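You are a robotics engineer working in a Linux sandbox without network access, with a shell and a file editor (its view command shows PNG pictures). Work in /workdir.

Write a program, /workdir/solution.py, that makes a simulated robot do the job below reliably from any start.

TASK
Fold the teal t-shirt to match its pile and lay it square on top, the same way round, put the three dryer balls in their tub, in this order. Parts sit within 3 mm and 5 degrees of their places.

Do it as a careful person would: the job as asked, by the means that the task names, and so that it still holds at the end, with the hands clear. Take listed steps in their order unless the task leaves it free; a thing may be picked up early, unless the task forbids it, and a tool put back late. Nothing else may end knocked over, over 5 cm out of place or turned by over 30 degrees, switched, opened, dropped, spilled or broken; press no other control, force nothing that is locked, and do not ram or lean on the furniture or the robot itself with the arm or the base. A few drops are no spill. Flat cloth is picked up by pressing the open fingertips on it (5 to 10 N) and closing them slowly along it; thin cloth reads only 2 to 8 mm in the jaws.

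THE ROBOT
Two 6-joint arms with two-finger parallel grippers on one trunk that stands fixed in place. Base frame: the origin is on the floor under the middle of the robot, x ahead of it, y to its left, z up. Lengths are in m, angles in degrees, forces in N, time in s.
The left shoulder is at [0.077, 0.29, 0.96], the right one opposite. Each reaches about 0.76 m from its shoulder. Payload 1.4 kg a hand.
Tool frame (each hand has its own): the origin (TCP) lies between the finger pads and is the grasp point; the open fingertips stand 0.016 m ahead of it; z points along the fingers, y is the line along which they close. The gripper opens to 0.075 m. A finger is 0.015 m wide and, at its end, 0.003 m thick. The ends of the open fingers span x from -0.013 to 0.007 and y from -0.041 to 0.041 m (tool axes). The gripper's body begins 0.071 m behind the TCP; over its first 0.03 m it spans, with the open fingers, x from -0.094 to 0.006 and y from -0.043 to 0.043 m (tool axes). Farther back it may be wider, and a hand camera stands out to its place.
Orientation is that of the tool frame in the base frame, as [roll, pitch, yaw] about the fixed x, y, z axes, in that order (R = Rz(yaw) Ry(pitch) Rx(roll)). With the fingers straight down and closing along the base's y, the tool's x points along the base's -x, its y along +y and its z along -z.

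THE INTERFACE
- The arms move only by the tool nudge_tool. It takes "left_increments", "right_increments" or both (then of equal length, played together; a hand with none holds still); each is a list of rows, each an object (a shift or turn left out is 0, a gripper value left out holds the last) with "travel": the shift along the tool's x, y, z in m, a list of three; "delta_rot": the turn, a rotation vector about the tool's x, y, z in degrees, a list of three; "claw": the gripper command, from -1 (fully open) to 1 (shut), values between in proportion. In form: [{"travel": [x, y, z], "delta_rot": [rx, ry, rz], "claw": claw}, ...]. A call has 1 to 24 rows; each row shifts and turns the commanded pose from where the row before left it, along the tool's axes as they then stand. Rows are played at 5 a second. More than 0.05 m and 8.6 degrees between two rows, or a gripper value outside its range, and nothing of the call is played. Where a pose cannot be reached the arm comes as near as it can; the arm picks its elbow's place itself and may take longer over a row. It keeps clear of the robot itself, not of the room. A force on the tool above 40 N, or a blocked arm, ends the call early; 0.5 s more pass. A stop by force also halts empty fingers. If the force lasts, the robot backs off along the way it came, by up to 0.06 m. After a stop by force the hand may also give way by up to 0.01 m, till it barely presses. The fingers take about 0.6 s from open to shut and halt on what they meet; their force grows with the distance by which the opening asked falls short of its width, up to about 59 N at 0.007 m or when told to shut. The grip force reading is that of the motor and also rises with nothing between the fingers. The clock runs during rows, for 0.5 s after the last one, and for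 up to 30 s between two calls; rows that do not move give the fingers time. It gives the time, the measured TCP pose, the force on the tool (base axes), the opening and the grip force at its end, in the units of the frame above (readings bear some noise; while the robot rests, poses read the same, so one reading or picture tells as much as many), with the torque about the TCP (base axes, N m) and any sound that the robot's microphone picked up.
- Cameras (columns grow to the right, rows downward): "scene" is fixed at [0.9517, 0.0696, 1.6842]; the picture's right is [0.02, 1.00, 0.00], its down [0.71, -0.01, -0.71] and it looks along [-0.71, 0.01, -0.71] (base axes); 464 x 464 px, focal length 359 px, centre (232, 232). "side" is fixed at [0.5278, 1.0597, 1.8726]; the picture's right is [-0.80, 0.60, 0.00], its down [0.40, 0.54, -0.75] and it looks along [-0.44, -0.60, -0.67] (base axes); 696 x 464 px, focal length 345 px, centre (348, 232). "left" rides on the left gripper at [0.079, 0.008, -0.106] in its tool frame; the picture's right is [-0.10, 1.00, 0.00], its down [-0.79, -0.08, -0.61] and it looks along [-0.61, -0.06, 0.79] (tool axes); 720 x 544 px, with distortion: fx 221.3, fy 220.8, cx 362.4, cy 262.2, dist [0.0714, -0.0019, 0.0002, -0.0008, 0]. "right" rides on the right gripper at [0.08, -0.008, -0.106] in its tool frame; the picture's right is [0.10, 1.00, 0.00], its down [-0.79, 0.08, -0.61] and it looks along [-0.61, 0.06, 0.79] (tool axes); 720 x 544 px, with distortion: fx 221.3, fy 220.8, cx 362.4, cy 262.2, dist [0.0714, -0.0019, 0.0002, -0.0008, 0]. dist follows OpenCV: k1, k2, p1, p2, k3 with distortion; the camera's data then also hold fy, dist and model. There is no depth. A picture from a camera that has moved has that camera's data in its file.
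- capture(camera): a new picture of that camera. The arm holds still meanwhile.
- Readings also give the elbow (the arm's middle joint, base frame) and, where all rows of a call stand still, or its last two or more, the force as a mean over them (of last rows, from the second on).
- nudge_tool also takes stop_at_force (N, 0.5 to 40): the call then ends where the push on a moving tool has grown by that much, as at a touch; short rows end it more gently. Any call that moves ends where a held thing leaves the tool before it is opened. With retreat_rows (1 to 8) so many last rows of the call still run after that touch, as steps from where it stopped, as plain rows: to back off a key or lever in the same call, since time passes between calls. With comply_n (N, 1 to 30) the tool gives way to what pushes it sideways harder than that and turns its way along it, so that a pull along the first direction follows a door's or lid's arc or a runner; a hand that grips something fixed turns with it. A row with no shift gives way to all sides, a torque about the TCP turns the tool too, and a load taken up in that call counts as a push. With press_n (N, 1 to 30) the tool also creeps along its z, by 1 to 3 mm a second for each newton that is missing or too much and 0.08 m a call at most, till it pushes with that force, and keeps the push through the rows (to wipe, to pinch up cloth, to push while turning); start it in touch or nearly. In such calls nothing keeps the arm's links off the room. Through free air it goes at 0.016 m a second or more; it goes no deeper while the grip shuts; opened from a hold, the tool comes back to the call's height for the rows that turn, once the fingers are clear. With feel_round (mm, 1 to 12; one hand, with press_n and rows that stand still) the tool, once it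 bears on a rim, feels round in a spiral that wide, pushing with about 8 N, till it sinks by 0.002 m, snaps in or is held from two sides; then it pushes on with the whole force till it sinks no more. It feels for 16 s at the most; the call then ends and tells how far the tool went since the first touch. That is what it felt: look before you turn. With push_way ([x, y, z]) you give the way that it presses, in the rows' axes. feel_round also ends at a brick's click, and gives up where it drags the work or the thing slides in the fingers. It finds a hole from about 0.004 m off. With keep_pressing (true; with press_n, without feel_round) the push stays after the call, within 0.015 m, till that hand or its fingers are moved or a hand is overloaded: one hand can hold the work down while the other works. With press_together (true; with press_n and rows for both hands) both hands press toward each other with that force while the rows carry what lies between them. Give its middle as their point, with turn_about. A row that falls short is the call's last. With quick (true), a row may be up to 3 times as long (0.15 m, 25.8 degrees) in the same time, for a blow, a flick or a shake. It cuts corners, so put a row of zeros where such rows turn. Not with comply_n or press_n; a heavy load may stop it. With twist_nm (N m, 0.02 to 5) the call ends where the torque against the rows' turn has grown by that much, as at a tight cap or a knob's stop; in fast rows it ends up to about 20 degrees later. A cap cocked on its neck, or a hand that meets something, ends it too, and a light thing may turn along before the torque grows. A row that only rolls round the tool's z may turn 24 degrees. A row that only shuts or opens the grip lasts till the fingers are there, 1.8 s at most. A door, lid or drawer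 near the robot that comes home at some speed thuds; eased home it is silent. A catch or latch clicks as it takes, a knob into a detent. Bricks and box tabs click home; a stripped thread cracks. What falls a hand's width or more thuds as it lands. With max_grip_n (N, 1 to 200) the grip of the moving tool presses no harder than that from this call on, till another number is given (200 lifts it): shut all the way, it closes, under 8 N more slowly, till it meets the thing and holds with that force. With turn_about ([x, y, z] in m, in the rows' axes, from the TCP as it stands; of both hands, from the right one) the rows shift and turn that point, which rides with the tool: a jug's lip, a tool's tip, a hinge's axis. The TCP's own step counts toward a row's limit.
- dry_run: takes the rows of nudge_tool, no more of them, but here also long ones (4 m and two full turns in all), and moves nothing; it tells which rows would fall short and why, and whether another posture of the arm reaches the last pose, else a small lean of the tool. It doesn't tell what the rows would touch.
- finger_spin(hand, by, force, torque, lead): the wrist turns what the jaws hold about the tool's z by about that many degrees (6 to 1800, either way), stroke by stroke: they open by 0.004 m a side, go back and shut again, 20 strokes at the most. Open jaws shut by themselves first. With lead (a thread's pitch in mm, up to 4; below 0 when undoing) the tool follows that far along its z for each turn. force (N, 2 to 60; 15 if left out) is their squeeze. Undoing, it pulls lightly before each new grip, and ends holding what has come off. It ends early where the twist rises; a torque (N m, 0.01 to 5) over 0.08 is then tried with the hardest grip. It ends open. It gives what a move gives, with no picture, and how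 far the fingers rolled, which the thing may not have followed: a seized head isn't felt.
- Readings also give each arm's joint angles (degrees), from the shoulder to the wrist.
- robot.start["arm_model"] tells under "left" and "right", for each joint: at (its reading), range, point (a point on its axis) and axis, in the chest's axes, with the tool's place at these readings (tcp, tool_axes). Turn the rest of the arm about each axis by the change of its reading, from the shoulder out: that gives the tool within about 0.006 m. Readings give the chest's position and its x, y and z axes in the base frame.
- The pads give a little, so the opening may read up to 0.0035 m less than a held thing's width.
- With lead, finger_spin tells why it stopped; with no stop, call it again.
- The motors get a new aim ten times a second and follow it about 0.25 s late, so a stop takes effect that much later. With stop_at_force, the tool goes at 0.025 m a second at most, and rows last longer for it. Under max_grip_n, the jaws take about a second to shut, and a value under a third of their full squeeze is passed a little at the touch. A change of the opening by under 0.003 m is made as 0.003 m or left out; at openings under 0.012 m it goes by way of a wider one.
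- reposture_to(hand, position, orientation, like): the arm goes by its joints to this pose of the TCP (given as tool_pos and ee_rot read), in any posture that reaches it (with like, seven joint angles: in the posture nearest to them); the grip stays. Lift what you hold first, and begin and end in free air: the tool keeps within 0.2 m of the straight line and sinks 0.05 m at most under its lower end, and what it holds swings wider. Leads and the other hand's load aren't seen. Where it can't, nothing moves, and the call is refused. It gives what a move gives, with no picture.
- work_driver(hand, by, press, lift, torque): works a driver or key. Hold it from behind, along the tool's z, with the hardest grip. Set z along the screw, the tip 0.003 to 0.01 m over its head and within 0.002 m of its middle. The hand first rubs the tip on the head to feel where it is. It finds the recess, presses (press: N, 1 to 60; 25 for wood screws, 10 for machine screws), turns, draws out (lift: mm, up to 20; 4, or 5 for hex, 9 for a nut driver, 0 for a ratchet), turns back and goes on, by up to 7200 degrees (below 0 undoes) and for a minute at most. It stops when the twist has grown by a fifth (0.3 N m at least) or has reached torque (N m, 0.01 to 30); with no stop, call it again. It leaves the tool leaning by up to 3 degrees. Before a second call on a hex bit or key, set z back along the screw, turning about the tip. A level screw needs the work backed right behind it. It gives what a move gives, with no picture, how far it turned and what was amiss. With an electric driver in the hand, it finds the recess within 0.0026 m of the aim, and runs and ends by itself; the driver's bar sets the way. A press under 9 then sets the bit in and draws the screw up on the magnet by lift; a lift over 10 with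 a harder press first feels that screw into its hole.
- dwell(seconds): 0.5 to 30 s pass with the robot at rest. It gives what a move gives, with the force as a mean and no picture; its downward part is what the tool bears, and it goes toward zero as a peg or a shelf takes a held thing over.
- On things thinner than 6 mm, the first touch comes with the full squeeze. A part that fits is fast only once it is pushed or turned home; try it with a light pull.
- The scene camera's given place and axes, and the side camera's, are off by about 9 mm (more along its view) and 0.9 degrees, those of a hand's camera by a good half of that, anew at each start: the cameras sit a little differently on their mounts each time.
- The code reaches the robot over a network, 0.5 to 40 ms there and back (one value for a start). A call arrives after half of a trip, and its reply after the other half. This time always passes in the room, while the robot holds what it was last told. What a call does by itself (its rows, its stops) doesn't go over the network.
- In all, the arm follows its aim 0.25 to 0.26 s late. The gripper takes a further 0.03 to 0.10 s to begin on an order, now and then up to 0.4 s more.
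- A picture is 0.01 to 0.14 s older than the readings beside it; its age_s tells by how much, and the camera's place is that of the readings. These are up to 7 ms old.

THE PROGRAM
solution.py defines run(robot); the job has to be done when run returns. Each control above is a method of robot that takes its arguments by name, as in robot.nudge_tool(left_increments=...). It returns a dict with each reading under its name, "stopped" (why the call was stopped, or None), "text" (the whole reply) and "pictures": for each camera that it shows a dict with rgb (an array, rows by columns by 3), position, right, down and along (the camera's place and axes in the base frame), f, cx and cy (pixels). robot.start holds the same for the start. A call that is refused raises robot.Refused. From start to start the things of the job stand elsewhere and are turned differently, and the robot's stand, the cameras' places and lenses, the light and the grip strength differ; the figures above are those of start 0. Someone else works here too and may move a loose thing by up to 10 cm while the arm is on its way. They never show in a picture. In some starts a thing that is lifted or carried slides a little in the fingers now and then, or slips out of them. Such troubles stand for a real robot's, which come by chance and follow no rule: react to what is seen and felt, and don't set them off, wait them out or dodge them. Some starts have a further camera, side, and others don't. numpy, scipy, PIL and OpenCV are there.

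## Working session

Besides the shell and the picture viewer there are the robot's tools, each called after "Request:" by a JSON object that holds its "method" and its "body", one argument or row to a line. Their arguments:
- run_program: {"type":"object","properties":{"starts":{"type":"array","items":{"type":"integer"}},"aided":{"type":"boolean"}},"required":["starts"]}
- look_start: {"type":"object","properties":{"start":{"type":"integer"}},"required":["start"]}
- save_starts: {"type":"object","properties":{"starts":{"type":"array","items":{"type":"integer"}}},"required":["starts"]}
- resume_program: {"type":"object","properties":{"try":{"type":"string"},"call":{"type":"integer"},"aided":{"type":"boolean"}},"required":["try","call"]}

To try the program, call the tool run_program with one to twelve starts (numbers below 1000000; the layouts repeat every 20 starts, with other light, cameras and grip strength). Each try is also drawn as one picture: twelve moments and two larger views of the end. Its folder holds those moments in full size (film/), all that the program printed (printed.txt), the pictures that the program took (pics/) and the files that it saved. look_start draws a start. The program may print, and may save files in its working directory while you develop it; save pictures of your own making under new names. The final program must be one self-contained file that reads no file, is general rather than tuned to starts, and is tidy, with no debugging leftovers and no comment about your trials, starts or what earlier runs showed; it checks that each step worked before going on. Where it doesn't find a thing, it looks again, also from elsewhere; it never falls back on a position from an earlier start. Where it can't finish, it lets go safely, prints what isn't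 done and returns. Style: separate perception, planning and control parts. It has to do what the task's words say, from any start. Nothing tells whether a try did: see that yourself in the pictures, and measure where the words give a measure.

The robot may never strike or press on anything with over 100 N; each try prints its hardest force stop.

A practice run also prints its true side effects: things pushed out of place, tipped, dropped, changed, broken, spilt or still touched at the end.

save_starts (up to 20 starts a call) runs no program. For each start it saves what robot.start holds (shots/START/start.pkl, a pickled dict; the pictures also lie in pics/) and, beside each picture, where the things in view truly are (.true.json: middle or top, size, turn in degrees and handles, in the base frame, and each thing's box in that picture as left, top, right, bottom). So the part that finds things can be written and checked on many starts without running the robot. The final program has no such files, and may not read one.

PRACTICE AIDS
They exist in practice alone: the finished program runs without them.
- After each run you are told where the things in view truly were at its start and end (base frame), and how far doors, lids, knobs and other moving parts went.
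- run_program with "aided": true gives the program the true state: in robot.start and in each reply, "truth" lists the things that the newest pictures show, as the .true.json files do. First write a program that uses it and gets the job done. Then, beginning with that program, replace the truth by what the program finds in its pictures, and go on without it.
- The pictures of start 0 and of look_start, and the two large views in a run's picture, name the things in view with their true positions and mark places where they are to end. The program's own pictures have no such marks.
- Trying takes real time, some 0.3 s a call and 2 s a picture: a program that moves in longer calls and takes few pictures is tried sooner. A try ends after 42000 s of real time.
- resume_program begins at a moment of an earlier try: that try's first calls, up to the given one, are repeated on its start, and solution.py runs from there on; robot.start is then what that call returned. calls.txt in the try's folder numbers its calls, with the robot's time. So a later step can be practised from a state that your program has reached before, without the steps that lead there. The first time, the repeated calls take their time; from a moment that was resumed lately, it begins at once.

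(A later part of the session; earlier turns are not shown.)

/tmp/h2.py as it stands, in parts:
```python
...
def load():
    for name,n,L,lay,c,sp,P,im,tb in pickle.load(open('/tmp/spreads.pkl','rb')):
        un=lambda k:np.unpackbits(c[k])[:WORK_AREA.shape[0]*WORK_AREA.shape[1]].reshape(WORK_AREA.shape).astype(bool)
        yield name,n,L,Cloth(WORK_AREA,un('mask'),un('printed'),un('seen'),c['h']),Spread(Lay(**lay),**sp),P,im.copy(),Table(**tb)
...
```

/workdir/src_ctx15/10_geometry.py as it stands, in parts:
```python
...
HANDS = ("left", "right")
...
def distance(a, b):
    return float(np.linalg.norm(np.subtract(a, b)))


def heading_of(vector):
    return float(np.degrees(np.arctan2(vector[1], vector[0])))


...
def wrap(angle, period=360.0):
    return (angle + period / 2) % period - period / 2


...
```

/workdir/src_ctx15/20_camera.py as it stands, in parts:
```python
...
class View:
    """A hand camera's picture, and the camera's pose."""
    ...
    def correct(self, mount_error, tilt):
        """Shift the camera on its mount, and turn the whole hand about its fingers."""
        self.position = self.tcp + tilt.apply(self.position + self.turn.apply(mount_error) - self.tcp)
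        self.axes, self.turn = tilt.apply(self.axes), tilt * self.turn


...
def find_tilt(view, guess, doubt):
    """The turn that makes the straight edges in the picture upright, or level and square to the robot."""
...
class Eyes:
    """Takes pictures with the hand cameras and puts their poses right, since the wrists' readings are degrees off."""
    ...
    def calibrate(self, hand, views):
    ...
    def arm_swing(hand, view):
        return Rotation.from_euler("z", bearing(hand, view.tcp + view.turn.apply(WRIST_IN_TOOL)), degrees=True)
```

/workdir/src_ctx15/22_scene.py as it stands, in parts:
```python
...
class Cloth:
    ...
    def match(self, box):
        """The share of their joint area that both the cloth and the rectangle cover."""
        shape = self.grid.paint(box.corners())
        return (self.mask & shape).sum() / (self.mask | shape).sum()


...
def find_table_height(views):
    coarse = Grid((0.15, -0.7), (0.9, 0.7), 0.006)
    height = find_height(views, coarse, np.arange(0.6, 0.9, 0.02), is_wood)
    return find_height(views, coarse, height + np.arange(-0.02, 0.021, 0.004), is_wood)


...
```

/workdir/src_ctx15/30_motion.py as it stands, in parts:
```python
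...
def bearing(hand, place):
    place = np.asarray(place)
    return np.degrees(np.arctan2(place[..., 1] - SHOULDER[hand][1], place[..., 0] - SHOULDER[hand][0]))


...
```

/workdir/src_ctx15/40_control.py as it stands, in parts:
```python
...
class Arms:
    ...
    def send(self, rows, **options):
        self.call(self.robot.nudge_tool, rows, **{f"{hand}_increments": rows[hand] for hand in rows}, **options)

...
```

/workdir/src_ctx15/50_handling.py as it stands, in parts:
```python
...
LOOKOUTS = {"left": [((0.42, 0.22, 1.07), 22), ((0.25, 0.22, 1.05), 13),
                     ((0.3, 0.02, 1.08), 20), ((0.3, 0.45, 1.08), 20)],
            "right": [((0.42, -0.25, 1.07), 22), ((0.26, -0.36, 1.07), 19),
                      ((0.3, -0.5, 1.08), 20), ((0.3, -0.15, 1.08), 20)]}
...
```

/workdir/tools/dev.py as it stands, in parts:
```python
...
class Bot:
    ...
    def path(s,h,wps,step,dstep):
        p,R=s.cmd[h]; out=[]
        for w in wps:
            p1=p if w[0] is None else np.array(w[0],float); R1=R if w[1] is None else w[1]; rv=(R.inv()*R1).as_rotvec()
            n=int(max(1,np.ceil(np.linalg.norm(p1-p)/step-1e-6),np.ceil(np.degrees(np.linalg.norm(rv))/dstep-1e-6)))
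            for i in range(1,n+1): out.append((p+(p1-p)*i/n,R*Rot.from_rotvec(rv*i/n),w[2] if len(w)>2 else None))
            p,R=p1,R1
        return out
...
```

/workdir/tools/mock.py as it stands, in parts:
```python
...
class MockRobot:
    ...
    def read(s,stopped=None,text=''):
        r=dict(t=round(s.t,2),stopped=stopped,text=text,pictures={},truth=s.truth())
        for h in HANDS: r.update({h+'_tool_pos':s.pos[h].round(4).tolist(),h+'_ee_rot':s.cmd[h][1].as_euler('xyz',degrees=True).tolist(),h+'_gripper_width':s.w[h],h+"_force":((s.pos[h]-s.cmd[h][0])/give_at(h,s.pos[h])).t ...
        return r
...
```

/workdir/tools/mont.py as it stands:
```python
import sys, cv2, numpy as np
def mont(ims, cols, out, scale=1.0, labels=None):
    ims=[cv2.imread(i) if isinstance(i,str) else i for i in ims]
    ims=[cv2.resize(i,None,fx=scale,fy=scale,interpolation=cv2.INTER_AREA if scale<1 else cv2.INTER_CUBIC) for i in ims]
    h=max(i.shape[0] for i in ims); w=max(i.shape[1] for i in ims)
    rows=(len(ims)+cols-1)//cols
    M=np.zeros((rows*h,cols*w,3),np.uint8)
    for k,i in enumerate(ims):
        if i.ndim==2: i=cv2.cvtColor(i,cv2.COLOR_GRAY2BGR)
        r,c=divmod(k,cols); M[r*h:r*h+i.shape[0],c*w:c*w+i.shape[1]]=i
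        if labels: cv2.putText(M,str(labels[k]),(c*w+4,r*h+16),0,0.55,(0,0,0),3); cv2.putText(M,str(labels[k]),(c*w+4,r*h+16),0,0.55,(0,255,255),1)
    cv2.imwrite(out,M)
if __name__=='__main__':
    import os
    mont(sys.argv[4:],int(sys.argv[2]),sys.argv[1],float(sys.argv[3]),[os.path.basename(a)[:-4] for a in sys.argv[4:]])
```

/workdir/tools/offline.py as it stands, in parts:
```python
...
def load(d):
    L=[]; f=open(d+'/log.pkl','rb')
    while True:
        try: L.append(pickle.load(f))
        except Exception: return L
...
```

```bash
cd /workdir; cat > /tmp/p.py <<'E'
import pickle,numpy as np,cv2
np.set_printoptions(precision=2,suppress=True,linewidth=200)
rows=pickle.load(open('/tmp/rows.pkl','rb'))
im=np.full((750,1000,3),255,np.uint8)
f=lambda y,s:(int(500+y*5),int(750-(s-50)*10))
for y in range(-100,101,20): cv2.line(im,f(y,50),f(y,125),(220,)*3); cv2.putText(im,str(y),f(y,51),0,0.4,(0,0,0))
for s in range(50,126,10): cv2.line(im,f(-100,s),f(100,s),(220,)*3); cv2.putText(im,str(s),f(-99,s),0,0.4,(0,0,0))
for r in sorted(rows,key=lambda r:r[0]): cv2.circle(im,f(r[4][0],r[4][1]),2,(0,0,255) if r[0] else (255,0,0) if 'lay_out' in r[3] else (0,160,0),-1)
cv2.imwrite('/tmp/m.png',im)
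for r in rows:
    if r[0] and 'lay_out' in r[3]: print(r)
E
python /tmp/p.py
```

```text
(1, 'runs/013_start0', 'left', ['lay_out', 'new', 'carry', 'can_go'], array([ 23.61,  -2.48, 151.3 , 152.12, -11.55]), array([0.28, 0.34, 0.78]))
(1, 'runs/013_start0', 'right', ['lay_out', 'new', 'carry', 'can_go'], array([-61.35,  27.74, 106.8 , 164.53, -26.03]), array([0.28, 0.03, 0.78]))
(1, 'runs/013_start0', 'left', ['lay_out', 'new', 'carry', 'can_go'], array([ 26.47,  -1.25, 148.58, 152.67, -12.88]), array([0.28, 0.36, 0.78]))
(1, 'runs/013_start0', 'right', ['lay_out', 'new', 'carry', 'can_go'], array([-59.76,  24.92, 111.49, 163.79, -25.59]), array([0.28, 0.01, 0.78]))
(1, 'runs/013_start20', 'left', ['lay_out', 'new', 'carry', 'can_go'], array([ 29.59,  -1.44, 149.93, 153.34, -14.29]), array([0.27, 0.36, 0.78]))
(1, 'runs/013_start28', 'left', ['lay_out', 'new', 'carry', 'can_go'], array([ 26.02,  -0.7 , 148.  , 152.58, -12.67]), array([0.28, 0.36, 0.78]))
(1, 'runs/013_start28', 'right', ['lay_out', 'new', 'carry', 'can_go'], array([-59.22,  24.13, 113.05, 163.54, -25.44]), array([0.28, 0.  , 0.78]))
(1, 'runs/013_start28', 'left', ['lay_out', 'new', 'carry', 'can_go'], array([ 24.71,  -2.18, 149.75, 152.32, -12.07]), array([0.28, 0.35, 0.78]))
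(1, 'runs/013_start29', 'left', ['lay_out', 'new', 'carry', 'can_go'], array([ 27.45,   1.68, 147.76, 152.87, -13.33]), array([0.28, 0.36, 0.78]))
(1, 'runs/013_start29', 'left', ['lay_out', 'new', 'carry', 'can_go'], array([ 29.25,   1.08, 148.33, 153.26, -14.14]), array([0.28, 0.36, 0.78]))
(1, 'runs/013_start4', 'left', ['lay_out', 'new', 'carry', 'can_go'], array([ 27.31,  -1.37, 149.43, 152.84, -13.26]), array([0.28, 0.35, 0.79]))
(1, 'runs/013_start8', 'left', ['lay_out', 'new', 'carry', 'can_go'], array([ 26.34,  -0.75, 148.61, 152.64, -12.82]), array([0.28, 0.35, 0.78]))
(1, 'runs/013_start8', 'left', ['lay_out', 'new', 'carry', 'can_go'], array([ 27.65,  -0.46, 148.65, 152.91, -13.42]), array([0.28, 0.36, 0.78]))
(1, 'runs/013_start9', 'left', ['lay_out', 'new', 'carry', 'can_go'], array([ 26.9 ,  -0.23, 149.93, 152.76, -13.08]), array([0.28, 0.35, 0.78]))
(1, 'runs/013_start9', 'left', ['lay_out', 'new', 'carry', 'can_go'], array([ 31.17,  -0.1 , 149.84, 153.71, -15.  ]), array([0.27, 0.36, 0.78]))
```

View /tmp/m.png

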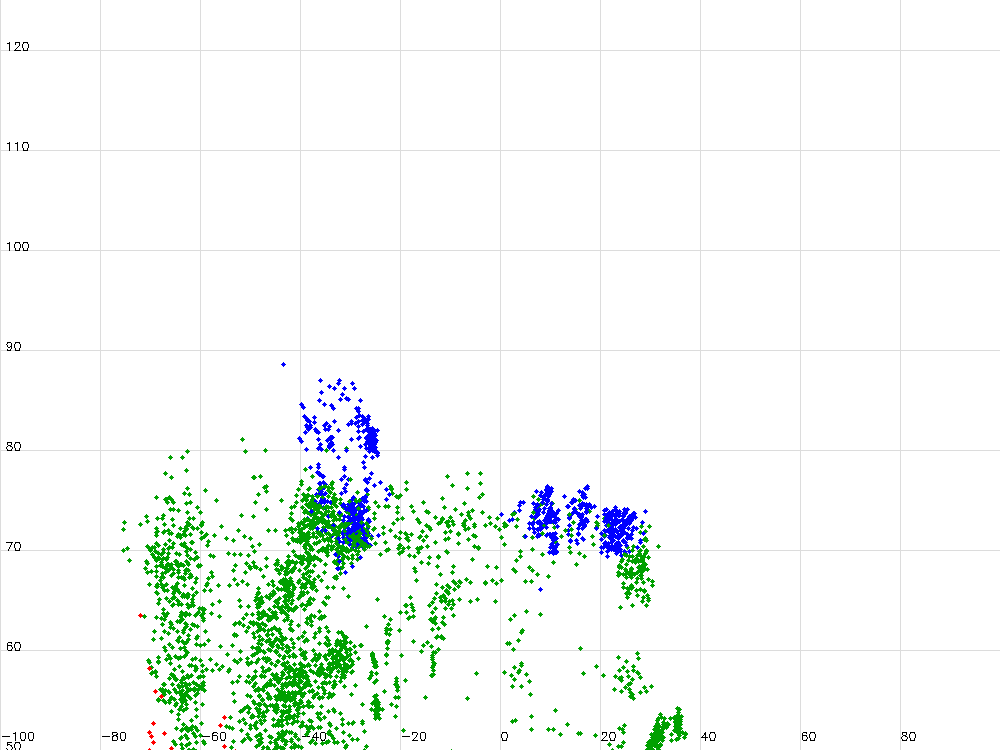

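```bash
cd /workdir; cat > tools/replay.py <<'E'
"views of unaided runs, rebuilt from the cameras' files"
exec(open('/workdir/tools/offline.py').read())
import json
MOUNT={'left':(np.array([0.080,0.008,-0.1067]),np.array([[-0.098,0.9952,0],[-0.7868,-0.0775,-0.6122],[-0.6093,-0.0597,0.7907]])),
       'right':(np.array([0.080,-0.008,-0.1067]),np.array([[0.098,0.9952,0],[-0.7868,0.0775,-0.6122],[-0.6093,0.0597,0.7907]]))}
def times(d):
    return {int(l.split()[0]):float(l.split()[1]) for l in open(d+'/calls.txt') if l[0].isdigit()}
def poses(d):
    T=times(d); out=[]
    for f in sorted(glob.glob(d+'/pics/*.json'),key=lambda f:int(os.path.basename(f).split('_')[0])):
        n,h=os.path.basename(f)[:-5].split('_')[:2]
        if h not in HANDS: continue
        c=json.load(open(f)); A=np.array([c['right'],c['down'],c['along']])
        R=Rotation.from_matrix(A.T@MOUNT[h][1]); tcp=np.array(c['position'])-R.apply(MOUNT[h][0])
        out.append(dict(n=int(n),t=T.get(int(n),0.0),hand=h,cam=c,tcp=tcp,turn=R,file=f[:-5]+'.png'))
    return out
class Replay:
    def __init__(s,d):
        s.d=d; s.P=poses(d); s.eyes=Eyes(None,None); s.cal={}; s.memo={}
        for h in HANDS:
            W=[p for p in s.P if p['hand']==h][:3]; V=[s.raw(p) for p in W]; s.eyes.calibrate(h,V); s.cal[h]=V
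        s.steps=[(float(l.split()[0]),l.split(' s ')[1].strip()) for l in open(d+'/printed.txt') if l[:4].strip().isdigit()]
        left,right=s.cal['left'],s.cal['right']; s.seen_height=find_table_height(left[1:]+right[1:])
    def raw(s,p):
        v=View(dict(p['cam'],rgb=cv2.imread(p['file'])[:,:,::-1]),p['tcp'],p['turn'],0.075 if p['tcp'][2]>0.95 else 0.044); v.hand=p['hand']; v.n=p['n']; v.t=p['t']; return v
    def view(s,p):
        if p['n'] not in s.memo:
            v=s.raw(p); h=v.hand; v.correct(s.eyes.mount_error[h],find_tilt(v,Rotation.from_rotvec(s.eyes.arm_swing(h,v).apply(s.eyes.usual_tilt[h])),4.0)); s.memo[p['n']]=v
        return s.memo[p['n']]
    def lookouts(s,hand):
        "pairs of the usual lookouts"
        Q=[p for p in s.P if p['hand']==hand and p['n']>8]; near=lambda p,i: distance(p['tcp'],LOOKOUTS[hand][i][0])<0.04
        return [(a,b) for a,b in zip(Q,Q[1:]) if near(a,0) and near(b,1)]
E
cat > /tmp/a.py <<'E'
exec(open('tools/replay.py').read())
for st,lo,hi in ((138,13,70),(138,296,470),(142,343,400)):
    print(st)
    for p in poses(f'runs/024_start{st}'):
        if lo<p['t']<hi and p['tcp'][2]<0.95:
            h=p['hand']; print(' ',p['n'],p['t'],h,p['tcp'],'heading',round(wrap(heading_of(p['turn'].apply([0,1,0]))-90)),'bearing',round(float(bearing(h,p['tcp']))),'fingers',p['turn'].apply([0,0,1]))
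E
python /tmp/a.py; cat src/10_geometry.py | sed -n 15,70p
```

```text
138
  31 25.8 left [0.449 0.105 0.83 ] heading 0 bearing -27 fingers [ 0.061 -0.001 -0.998]
  48 50.2 left [0.439 0.017 0.826] heading 7 bearing -37 fingers [ 0.103  0.003 -0.995]
  62 59.4 right [ 0.385 -0.028  0.825] heading 0 bearing 40 fingers [ 0.006 -0.004 -1.   ]
138
  308 322.8 right [ 0.32  -0.357  0.862] heading -90 bearing -12 fingers [ 0.006 -0.015 -1.   ]
  329 342.1 left [0.353 0.243 0.826] heading 22 bearing -11 fingers [ 0.007  0.009 -1.   ]
  346 346.8 left [0.46  0.041 0.83 ] heading 7 bearing -33 fingers [ 0.105  0.012 -0.994]
  361 357.9 right [0.267 0.049 0.825] heading -30 bearing 59 fingers [ 0.007 -0.009 -1.   ]
  403 399.4 left [ 0.391 -0.037  0.83 ] heading 0 bearing -45 fingers [ 0.122  0.001 -0.993]
  418 402.3 left [0.39  0.011 0.827] heading -7 bearing -41 fingers [ 0.056 -0.012 -0.998]
  431 414.4 right [0.4   0.033 0.829] heading 7 bearing 44 fingers [ 0.119  0.008 -0.993]
  475 456.7 left [ 0.404 -0.052  0.829] heading 8 bearing -46 fingers [ 0.168  0.014 -0.986]
  490 463.8 left [0.451 0.051 0.829] heading 15 bearing -32 fingers [ 0.052  0.007 -0.999]
142
  359 371.5 right [ 0.333 -0.37   0.866] heading -98 bearing -14 fingers [ 0.001 -0.019 -1.   ]
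  379 389.2 left [0.355 0.203 0.827] heading 30 bearing -18 fingers [ 0.001  0.005 -1.   ]
  395 393.5 left [0.396 0.084 0.828] heading -15 bearing -33 fingers [-0.    -0.004 -1.   ]

class Trouble(Exception):
    """A step did not come off."""


class OutOfReach(Trouble):
    """A hand cannot get at what it is to take."""


SETBACKS = (Trouble, IndexError, ValueError)  # the last two come of measuring an outline that lacks the part looked for


# ======================================================================================
# Geometry
# ======================================================================================

def unit(vector):
    vector = np.asarray(vector, float)
    return vector / max(np.linalg.norm(vector), 1e-9)


def distance(a, b):
    return float(np.linalg.norm(np.subtract(a, b)))


def heading_of(vector):
    return float(np.degrees(np.arctan2(vector[1], vector[0])))


def way_of(heading):
    return np.array([np.cos(np.radians(heading)), np.sin(np.radians(heading))])


def left_of(way):
    return np.array([-way[1], way[0]])


def wrap(angle, period=360.0):
    return (angle + period / 2) % period - period / 2


def at(place, height):
    return np.array([place[0], place[1], height], float)


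def attitude(heading=0.0, lean=0.0, roll=0.0):
    """Fingers down, leant out toward the heading, then rolled. Unrolled jaws close across the heading."""
    angles = np.stack(np.broadcast_arrays(heading, np.negative(lean), roll), -1)
    return Rotation.from_euler("ZYZ", angles, degrees=True) * Rotation.from_euler("y", 180, degrees=True)
```

```bash
cd /workdir; python - <<'E'
s=open('tools/replay.py').read()
s=s.replace("""    return {int(l.split()[0]):float(l.split()[1]) for l in open(d+'/calls.txt') if l[0].isdigit()}""","""    return iter([float(l.split()[1]) for l in open(d+'/calls.txt') if l[0].isdigit() and 'capture' in l])""")
s=s.replace("t=T.get(int(n),0.0)","t=next(T) if int(n) else 0.0")
open('tools/replay.py','w').write(s)
E
cat > /tmp/a.py <<'E'
exec(open('tools/replay.py').read())
for st in (138,142):
    print(st)
    for h in HANDS:
      for p in poses(f'runs/024_start{st}'):
        if p['hand']==h and p['t']<620 and min(distance(p['tcp'],q) for q in (LOOKOUTS[h][0][0],(0.29,-0.04,1.05)))<0.06:
            print(' ',p['n'],p['t'],h,p['tcp'].round(4)*1000,p['turn'].as_euler('xyz',degrees=True).round(1))
E
python /tmp/a.py; cat > /tmp/b.py <<'E'
exec(open('tools/offline.py').read())
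import collections,re
C=collections.Counter()
for d in sorted(glob.glob('runs/02*_start*')):
    if not os.path.exists(d+'/log.pkl'): continue
    for e in load(d):
        if e.get('name')=='nudge_tool':
            for l in e['text'].split('\n'):
                if not re.match(r'(t:|left_|right_|chest|left joints|right joints)',l): C[(bool(e['stopped']),re.sub(r'-?\d+\.?\d*','#',l)[:200])]+=1
for k,c in C.most_common(20): print(c,k)
E
python /tmp/b.py
```

```text
138
  3 2.2 left [ 420.2  218.7 1068.6] [-179.9   21.7 -179.8]
  23 17.2 left [ 420.2  215.4 1067.8] [-179.5   22.1  179.7]
  85 72.6 left [ 421.6  218.7 1069. ] [-179.4   22.9  179.9]
  121 103.0 left [ 418.8  218.2 1070. ] [-179.4   22.2 -179.9]
  154 132.3 left [ 426.6  230.5 1073.5] [-179.6   22.7 -179.7]
  182 157.1 left [ 429.4  231.4 1067.5] [-179.8   22.5 -179.6]
  211 183.1 left [ 427.9  229.4 1069.4] [-179.8   22.5 -179.9]
  223 195.7 left [ 425.9  227.2 1081.3] [-179.2   23.9 -179.9]
  259 231.9 left [ 428.1  230.4 1070.3] [-179.8   22.1  179.9]
  322 299.6 left [ 427.   232.9 1069.1] [-179.9   22.3  179.7]
  396 355.4 left [ 435.   230.1 1060.3] [-180.    21.5  179.4]
  468 410.5 left [ 429.6  224.2 1068.6] [-179.5   22.1  179.7]
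  537 466.1 left [ 427.8  229.  1066.7] [-179.7   21.8  179.7]
  616 533.9 left [ 430.2  227.6 1070.7] [-179.8   22.   179.7]
  694 597.6 left [ 426.3  228.3 1064.6] [-179.7   21.7  179.7]
  4 2.3 right [ 418.6 -251.8 1066.2] [ 179.6   22.  -179.7]
  40 33.5 right [ 296.   -35.1 1049.9] [-179.6   15.9 -179.5]
  57 50.2 right [ 290.6  -33.9 1043.5] [-179.4   15.7 -179.6]
  253 227.5 right [ 422.2 -248.1 1065.3] [-179.3   22.1 -179.8]
  294 265.7 right [ 417.1 -248.4 1074.3] [-179.5   22.3 -180. ]
  301 269.9 right [ 411.1 -250.1 1068.5] [-179.5   21.7 -179.6]
  339 316.3 right [ 294.6  -35.4 1048.5] [-179.3   16.2  179.9]
  354 333.3 right [ 287.9  -33.  1043.6] [-178.8   16.2 -179.9]
  411 371.1 right [ 293.4  -31.4 1044.4] [-178.8   16.  -179.9]
  425 388.1 right [ 292.3  -33.5 1045. ] [-179.4   16.5  180. ]
  482 426.3 right [ 293.8  -29.  1044.3] [-179.    16.1 -179.6]
  497 443.6 right [ 290.6  -32.4 1045.7] [-179.2   16.4 -179.8]
  560 489.5 right [ 292.1  -33.  1045.2] [-179.3   16.1  179.9]
  575 510.6 right [ 293.7  -33.2 1046.3] [-179.1   16.1 -180. ]
  638 557.1 right [ 296.8  -32.4 1038.6] [-179.    16.  -179.9]
  653 574.1 right [ 293.   -37.1 1044.1] [-179.1   16.1 -179.9]
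  709 613.7 right [ 292.6  -32.3 1045.6] [-179.    16.   179.9]
142
  3 2.2 left [ 419.5  223.2 1072.2] [-179.9   21.7 -179.5]
  22 16.5 left [ 414.2  220.1 1069.7] [-179.7   22.1 -180. ]
  88 71.3 left [ 414.6  219.4 1072.9] [-179.6   22.4  179.9]
  127 102.2 left [ 416.4  216.7 1070.2] [-179.6   22.1  179.7]
  162 136.1 left [ 420.1  216.6 1073.8] [-179.5   22.2  179.9]
  196 165.5 left [ 426.2  235.4 1060.4] [ 179.8   21.2 -179.9]
  221 188.3 left [ 429.6  233.8 1070.6] [-180.    22.  -179.7]
  251 219.7 left [ 426.   231.7 1065.6] [180.   22.2 179.7]
  264 232.2 left [ 422.6  235.9 1083.7] [-179.6   23.5 -179.8]
  310 274.6 left [ 423.8  236.  1066.4] [-179.9   22.2  179.9]
  372 346.1 left [ 426.3  232.4 1068.2] [180.   22.1 179.9]
  447 402.8 left [ 433.   233.9 1066. ] [-179.9   22.   179.7]
  509 472.0 left [ 425.9  234.  1066.4] [-179.6   21.4  179.6]
  577 537.1 left [ 421.2  211.7 1072. ] [179.6  22.9 179.8]
  615 578.5 left [ 421.9  224.5 1068.9] [179.1  22.9 180. ]
  652 618.7 left [ 419.6  225.  1067. ] [179.   23.2 179.9]
  4 2.2 right [ 425.5 -246.7 1073. ] [ 179.7   22.3 -179.7]
  39 31.4 right [ 288.2  -23.2 1046.8] [ 179.9   15.6 -179.9]
  56 48.0 right [ 289.2  -23.3 1046.1] [ 179.8   15.9 -179.6]
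  304 270.2 right [ 418.2 -245.7 1068. ] [-179.3   22.1  179.7]
  346 316.7 right [ 418.6 -247.9 1071.5] [-179.4   22.7 -179.9]
  352 321.0 right [ 420.9 -247.  1066.9] [-179.4   22.3  179.9]
  388 361.6 right [ 293.3  -22.3 1042.8] [-179.2   15.6  179.7]
  403 378.8 right [ 290.2  -25.1 1044.2] [-179.    15.9 -179.8]
  462 422.5 right [ 292.1  -27.  1044.3] [-179.3   15.9  179.8]
  478 440.9 right [ 295.5  -24.6 1038.7] [-179.2   15.7  180. ]
  492 458.1 right [ 297.9  -24.3 1043.6] [-179.2   15.7  179.9]
  524 487.3 right [ 292.3  -24.4 1044.1] [-179.    15.6 -179.9]
  538 504.6 right [ 290.4  -29.2 1043.9] [-179.5   16.1  179.6]
3 (False, "left hand out of reach, approached as far as the arm can: row # (row #: the arm can't take that pose from this posture; short by # m and # degrees)")
```

```bash
cd /workdir; cat > tools/drift.py <<'E'
exec(open('/workdir/tools/offline.py').read())
def track(d):
    cmd=None; out=[]
    for e in load(d):
        if e.get('name')=='start':
            cmd={h:[np.array(e[h+'_tool_pos']),Rotation.from_euler('xyz',e[h+'_ee_rot'],degrees=True)] for h in HANDS}; continue
        if cmd is None: return out
        if e['name']=='nudge_tool':
            for h in HANDS:
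                p,T=cmd[h]; R=e['args'].get(h+'_increments')
                for r in R or []:
                    p=p+T.apply(r.get('travel',[0,0,0])); T=T*Rotation.from_rotvec(r.get('delta_rot',[0,0,0]),degrees=True)
                cmd[h]=[p,T]
                if R and (e['stopped'] or 'out of reach' in e['text']): cmd[h]=[np.array(e[h+'_tool_pos']),Rotation.from_euler('xyz',e[h+'_ee_rot'],degrees=True)]
        elif e['name']=='reposture_to':
            h=e['args']['hand']; cmd[h]=[np.array(e['args']['position']),Rotation.from_euler('xyz',e['args']['orientation'],degrees=True)]
        if 'left_tool_pos' in e:
            e['cmd']={h:cmd[h][0].copy() for h in HANDS}; e['cmdR']={h:cmd[h][1] for h in HANDS}
            e['lag']={h:(np.array(e[h+'_tool_pos'])-cmd[h][0])*1000 for h in HANDS}
            e['rlag']={h:(Rotation.from_euler('xyz',e[h+'_ee_rot'],degrees=True)*cmd[h][1].inv()).as_rotvec(degrees=True) for h in HANDS}
            out.append(e)
    return out
if __name__=='__main__':
  for d in sys.argv[1:]:
    E=track(d); print(d)
    for h in HANDS:
        print('  ',h,' '.join(f"{e['t']:.0f}:({e['lag'][h][0]:.0f},{e['lag'][h][1]:.0f},{e['lag'][h][2]:.0f})" for e in E if e['name']=='dwell' and e['t']<520 and distance(e['cmd'][h],LOOKOUTS[h][1][0] if h=='left' else LOOKOUTS[h][0][0])<0.002))
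E
python tools/drift.py runs/023_start12[4-9] runs/023_start13[0-5]
```

```text
runs/023_start124
   left 4:(-5,4,1) 20:(-6,6,-2) 78:(-2,1,1) 110:(-3,2,-3) 139:(-6,1,0) 157:(-5,6,4) 173:(-5,2,2) 199:(-3,1,1) 211:(-5,2,-0) 222:(-3,3,6) 258:(-4,0,1)
   right 2:(-1,-0,1) 251:(2,-1,-2) 290:(2,3,-0) 296:(-2,3,3) 316:(-2,-5,6) 336:(-1,-1,3) 356:(-1,-2,8)
runs/023_start125
   left 4:(-1,2,0) 18:(-3,-1,3) 72:(-1,0,0) 102:(-3,1,1) 133:(0,-2,1) 210:(-2,-2,1) 239:(1,0,0) 279:(-1,1,-2) 308:(-0,-0,1) 337:(-2,1,1) 380:(-1,-2,0) 412:(-3,1,-1) 441:(-1,0,1)
   right 2:(0,2,-1)
runs/023_start126
   left 4:(3,-3,-0) 19:(0,-4,5) 79:(4,-1,0) 110:(-3,-2,2) 139:(-4,-0,1) 157:(-4,1,2) 183:(-0,-2,-3) 195:(-1,-4,2) 227:(-0,-4,-1) 293:(-3,-1,4) 350:(-2,-1,3) 381:(-0,-0,2)
   right 2:(-3,2,2) 220:(2,-4,3) 261:(-1,-1,-1) 265:(2,2,-5)
runs/023_start127
   left 4:(-0,1,3) 19:(-3,4,0) 78:(-2,2,-1) 108:(-6,4,1) 139:(-3,1,6) 158:(-1,5,2) 174:(0,5,0) 201:(-1,2,3) 213:(-3,2,1) 245:(-5,4,1)
   right 2:(1,-1,-1) 238:(0,0,3) 283:(4,-1,-5) 290:(4,-5,5) 309:(1,-0,7) 328:(-1,-4,2) 348:(2,4,3)
runs/023_start128
   left 4:(-3,-0,1) 19:(1,-1,0) 80:(-1,-1,0) 113:(-0,-3,0) 143:(-2,-1,2) 160:(-2,-1,2) 191:(-2,1,1) 203:(0,-2,2) 239:(-2,-2,4) 294:(-3,-1,4) 326:(-2,-1,-0) 341:(-2,-1,0) 373:(-1,0,5) 402:(-1,-2,2) 441:(-0,0,3)
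   right 2:(1,1,2) 232:(-0,0,-2)
runs/023_start129
   left 4:(3,-2,1) 19:(4,1,2) 76:(-9,1,-14) 106:(-2,2,-2) 136:(7,4,-2) 155:(-5,-3,1) 180:(6,4,-4) 192:(-0,5,-5) 228:(-0,-2,6) 296:(-1,1,-0) 358:(-0,3,-5) 386:(2,3,3) 417:(12,-5,-7)
   right 2:(-6,7,-3) 222:(-2,-5,-1) 267:(-0,1,4) 272:(3,7,-11)
runs/023_start130
   left 4:(-1,-3,-1) 19:(-2,1,2) 75:(-3,-1,2) 103:(-2,4,-1) 133:(-2,-1,2) 151:(1,-2,-3) 178:(-5,2,2) 190:(-3,-1,-1) 222:(1,2,1)
   right 2:(-1,-1,-2) 215:(2,-1,2) 251:(-1,-1,1) 257:(-2,2,10) 277:(2,-4,2) 297:(3,5,7) 317:(3,1,9)
runs/023_start131
   left 4:(-6,-3,0) 19:(-1,3,-1) 91:(-5,-4,3) 120:(-1,1,4) 159:(1,0,1) 188:(2,1,3) 220:(-2,1,3) 238:(-2,2,2) 266:(-7,-4,2) 277:(1,-3,2) 309:(-1,1,-3) 370:(-3,4,-0)
   right 2:(-1,1,4) 303:(-0,1,3) 339:(2,-0,0) 343:(-0,-1,-3)
runs/023_start132
   left 4:(-3,0,3) 19:(1,-1,2) 75:(3,-0,-1) 106:(1,1,1) 137:(0,2,0) 180:(-4,1,1) 212:(-2,1,-1) 270:(-6,-0,1) 306:(1,-1,-5) 336:(-2,-0,1) 380:(-1,1,3) 410:(-4,-4,-3) 452:(-2,-1,-1)
   right 2:(-0,3,1)
runs/023_start133
   left 4:(-4,1,2) 19:(-0,-0,4) 76:(-0,-1,2) 106:(-3,3,3) 146:(2,2,4) 176:(-1,2,-1) 205:(-3,-0,-0) 223:(1,1,-1) 249:(0,-0,0) 261:(-2,-3,0) 305:(2,1,3)
   right 2:(1,2,3) 299:(1,0,-1) 345:(-2,-1,-2) 349:(4,0,0)
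runs/023_start134
   left 4:(-2,-0,1) 19:(-2,1,1) 77:(-1,1,2) 108:(-1,0,2) 138:(-1,1,1) 156:(1,0,2) 184:(0,1,0) 194:(-2,-2,2) 237:(-1,-0,1)
   right 2:(-1,2,-0) 231:(1,-1,1) 267:(1,1,1) 273:(-1,1,10) 292:(-1,-3,8) 311:(2,-3,7) 330:(-0,-2,8)
runs/023_start135
   left 4:(-2,2,-0) 20:(-2,1,2) 94:(-1,4,-0) 124:(-3,2,1) 162:(-3,3,1) 191:(-1,3,3) 221:(-1,4,1) 240:(-0,2,-1) 261:(-0,2,1) 286:(-2,1,-1) 297:(-0,1,-0) 332:(-0,3,-1)
   right 2:(2,1,2) 326:(-2,1,4) 367:(1,2,-0) 371:(2,-1,-0)
```

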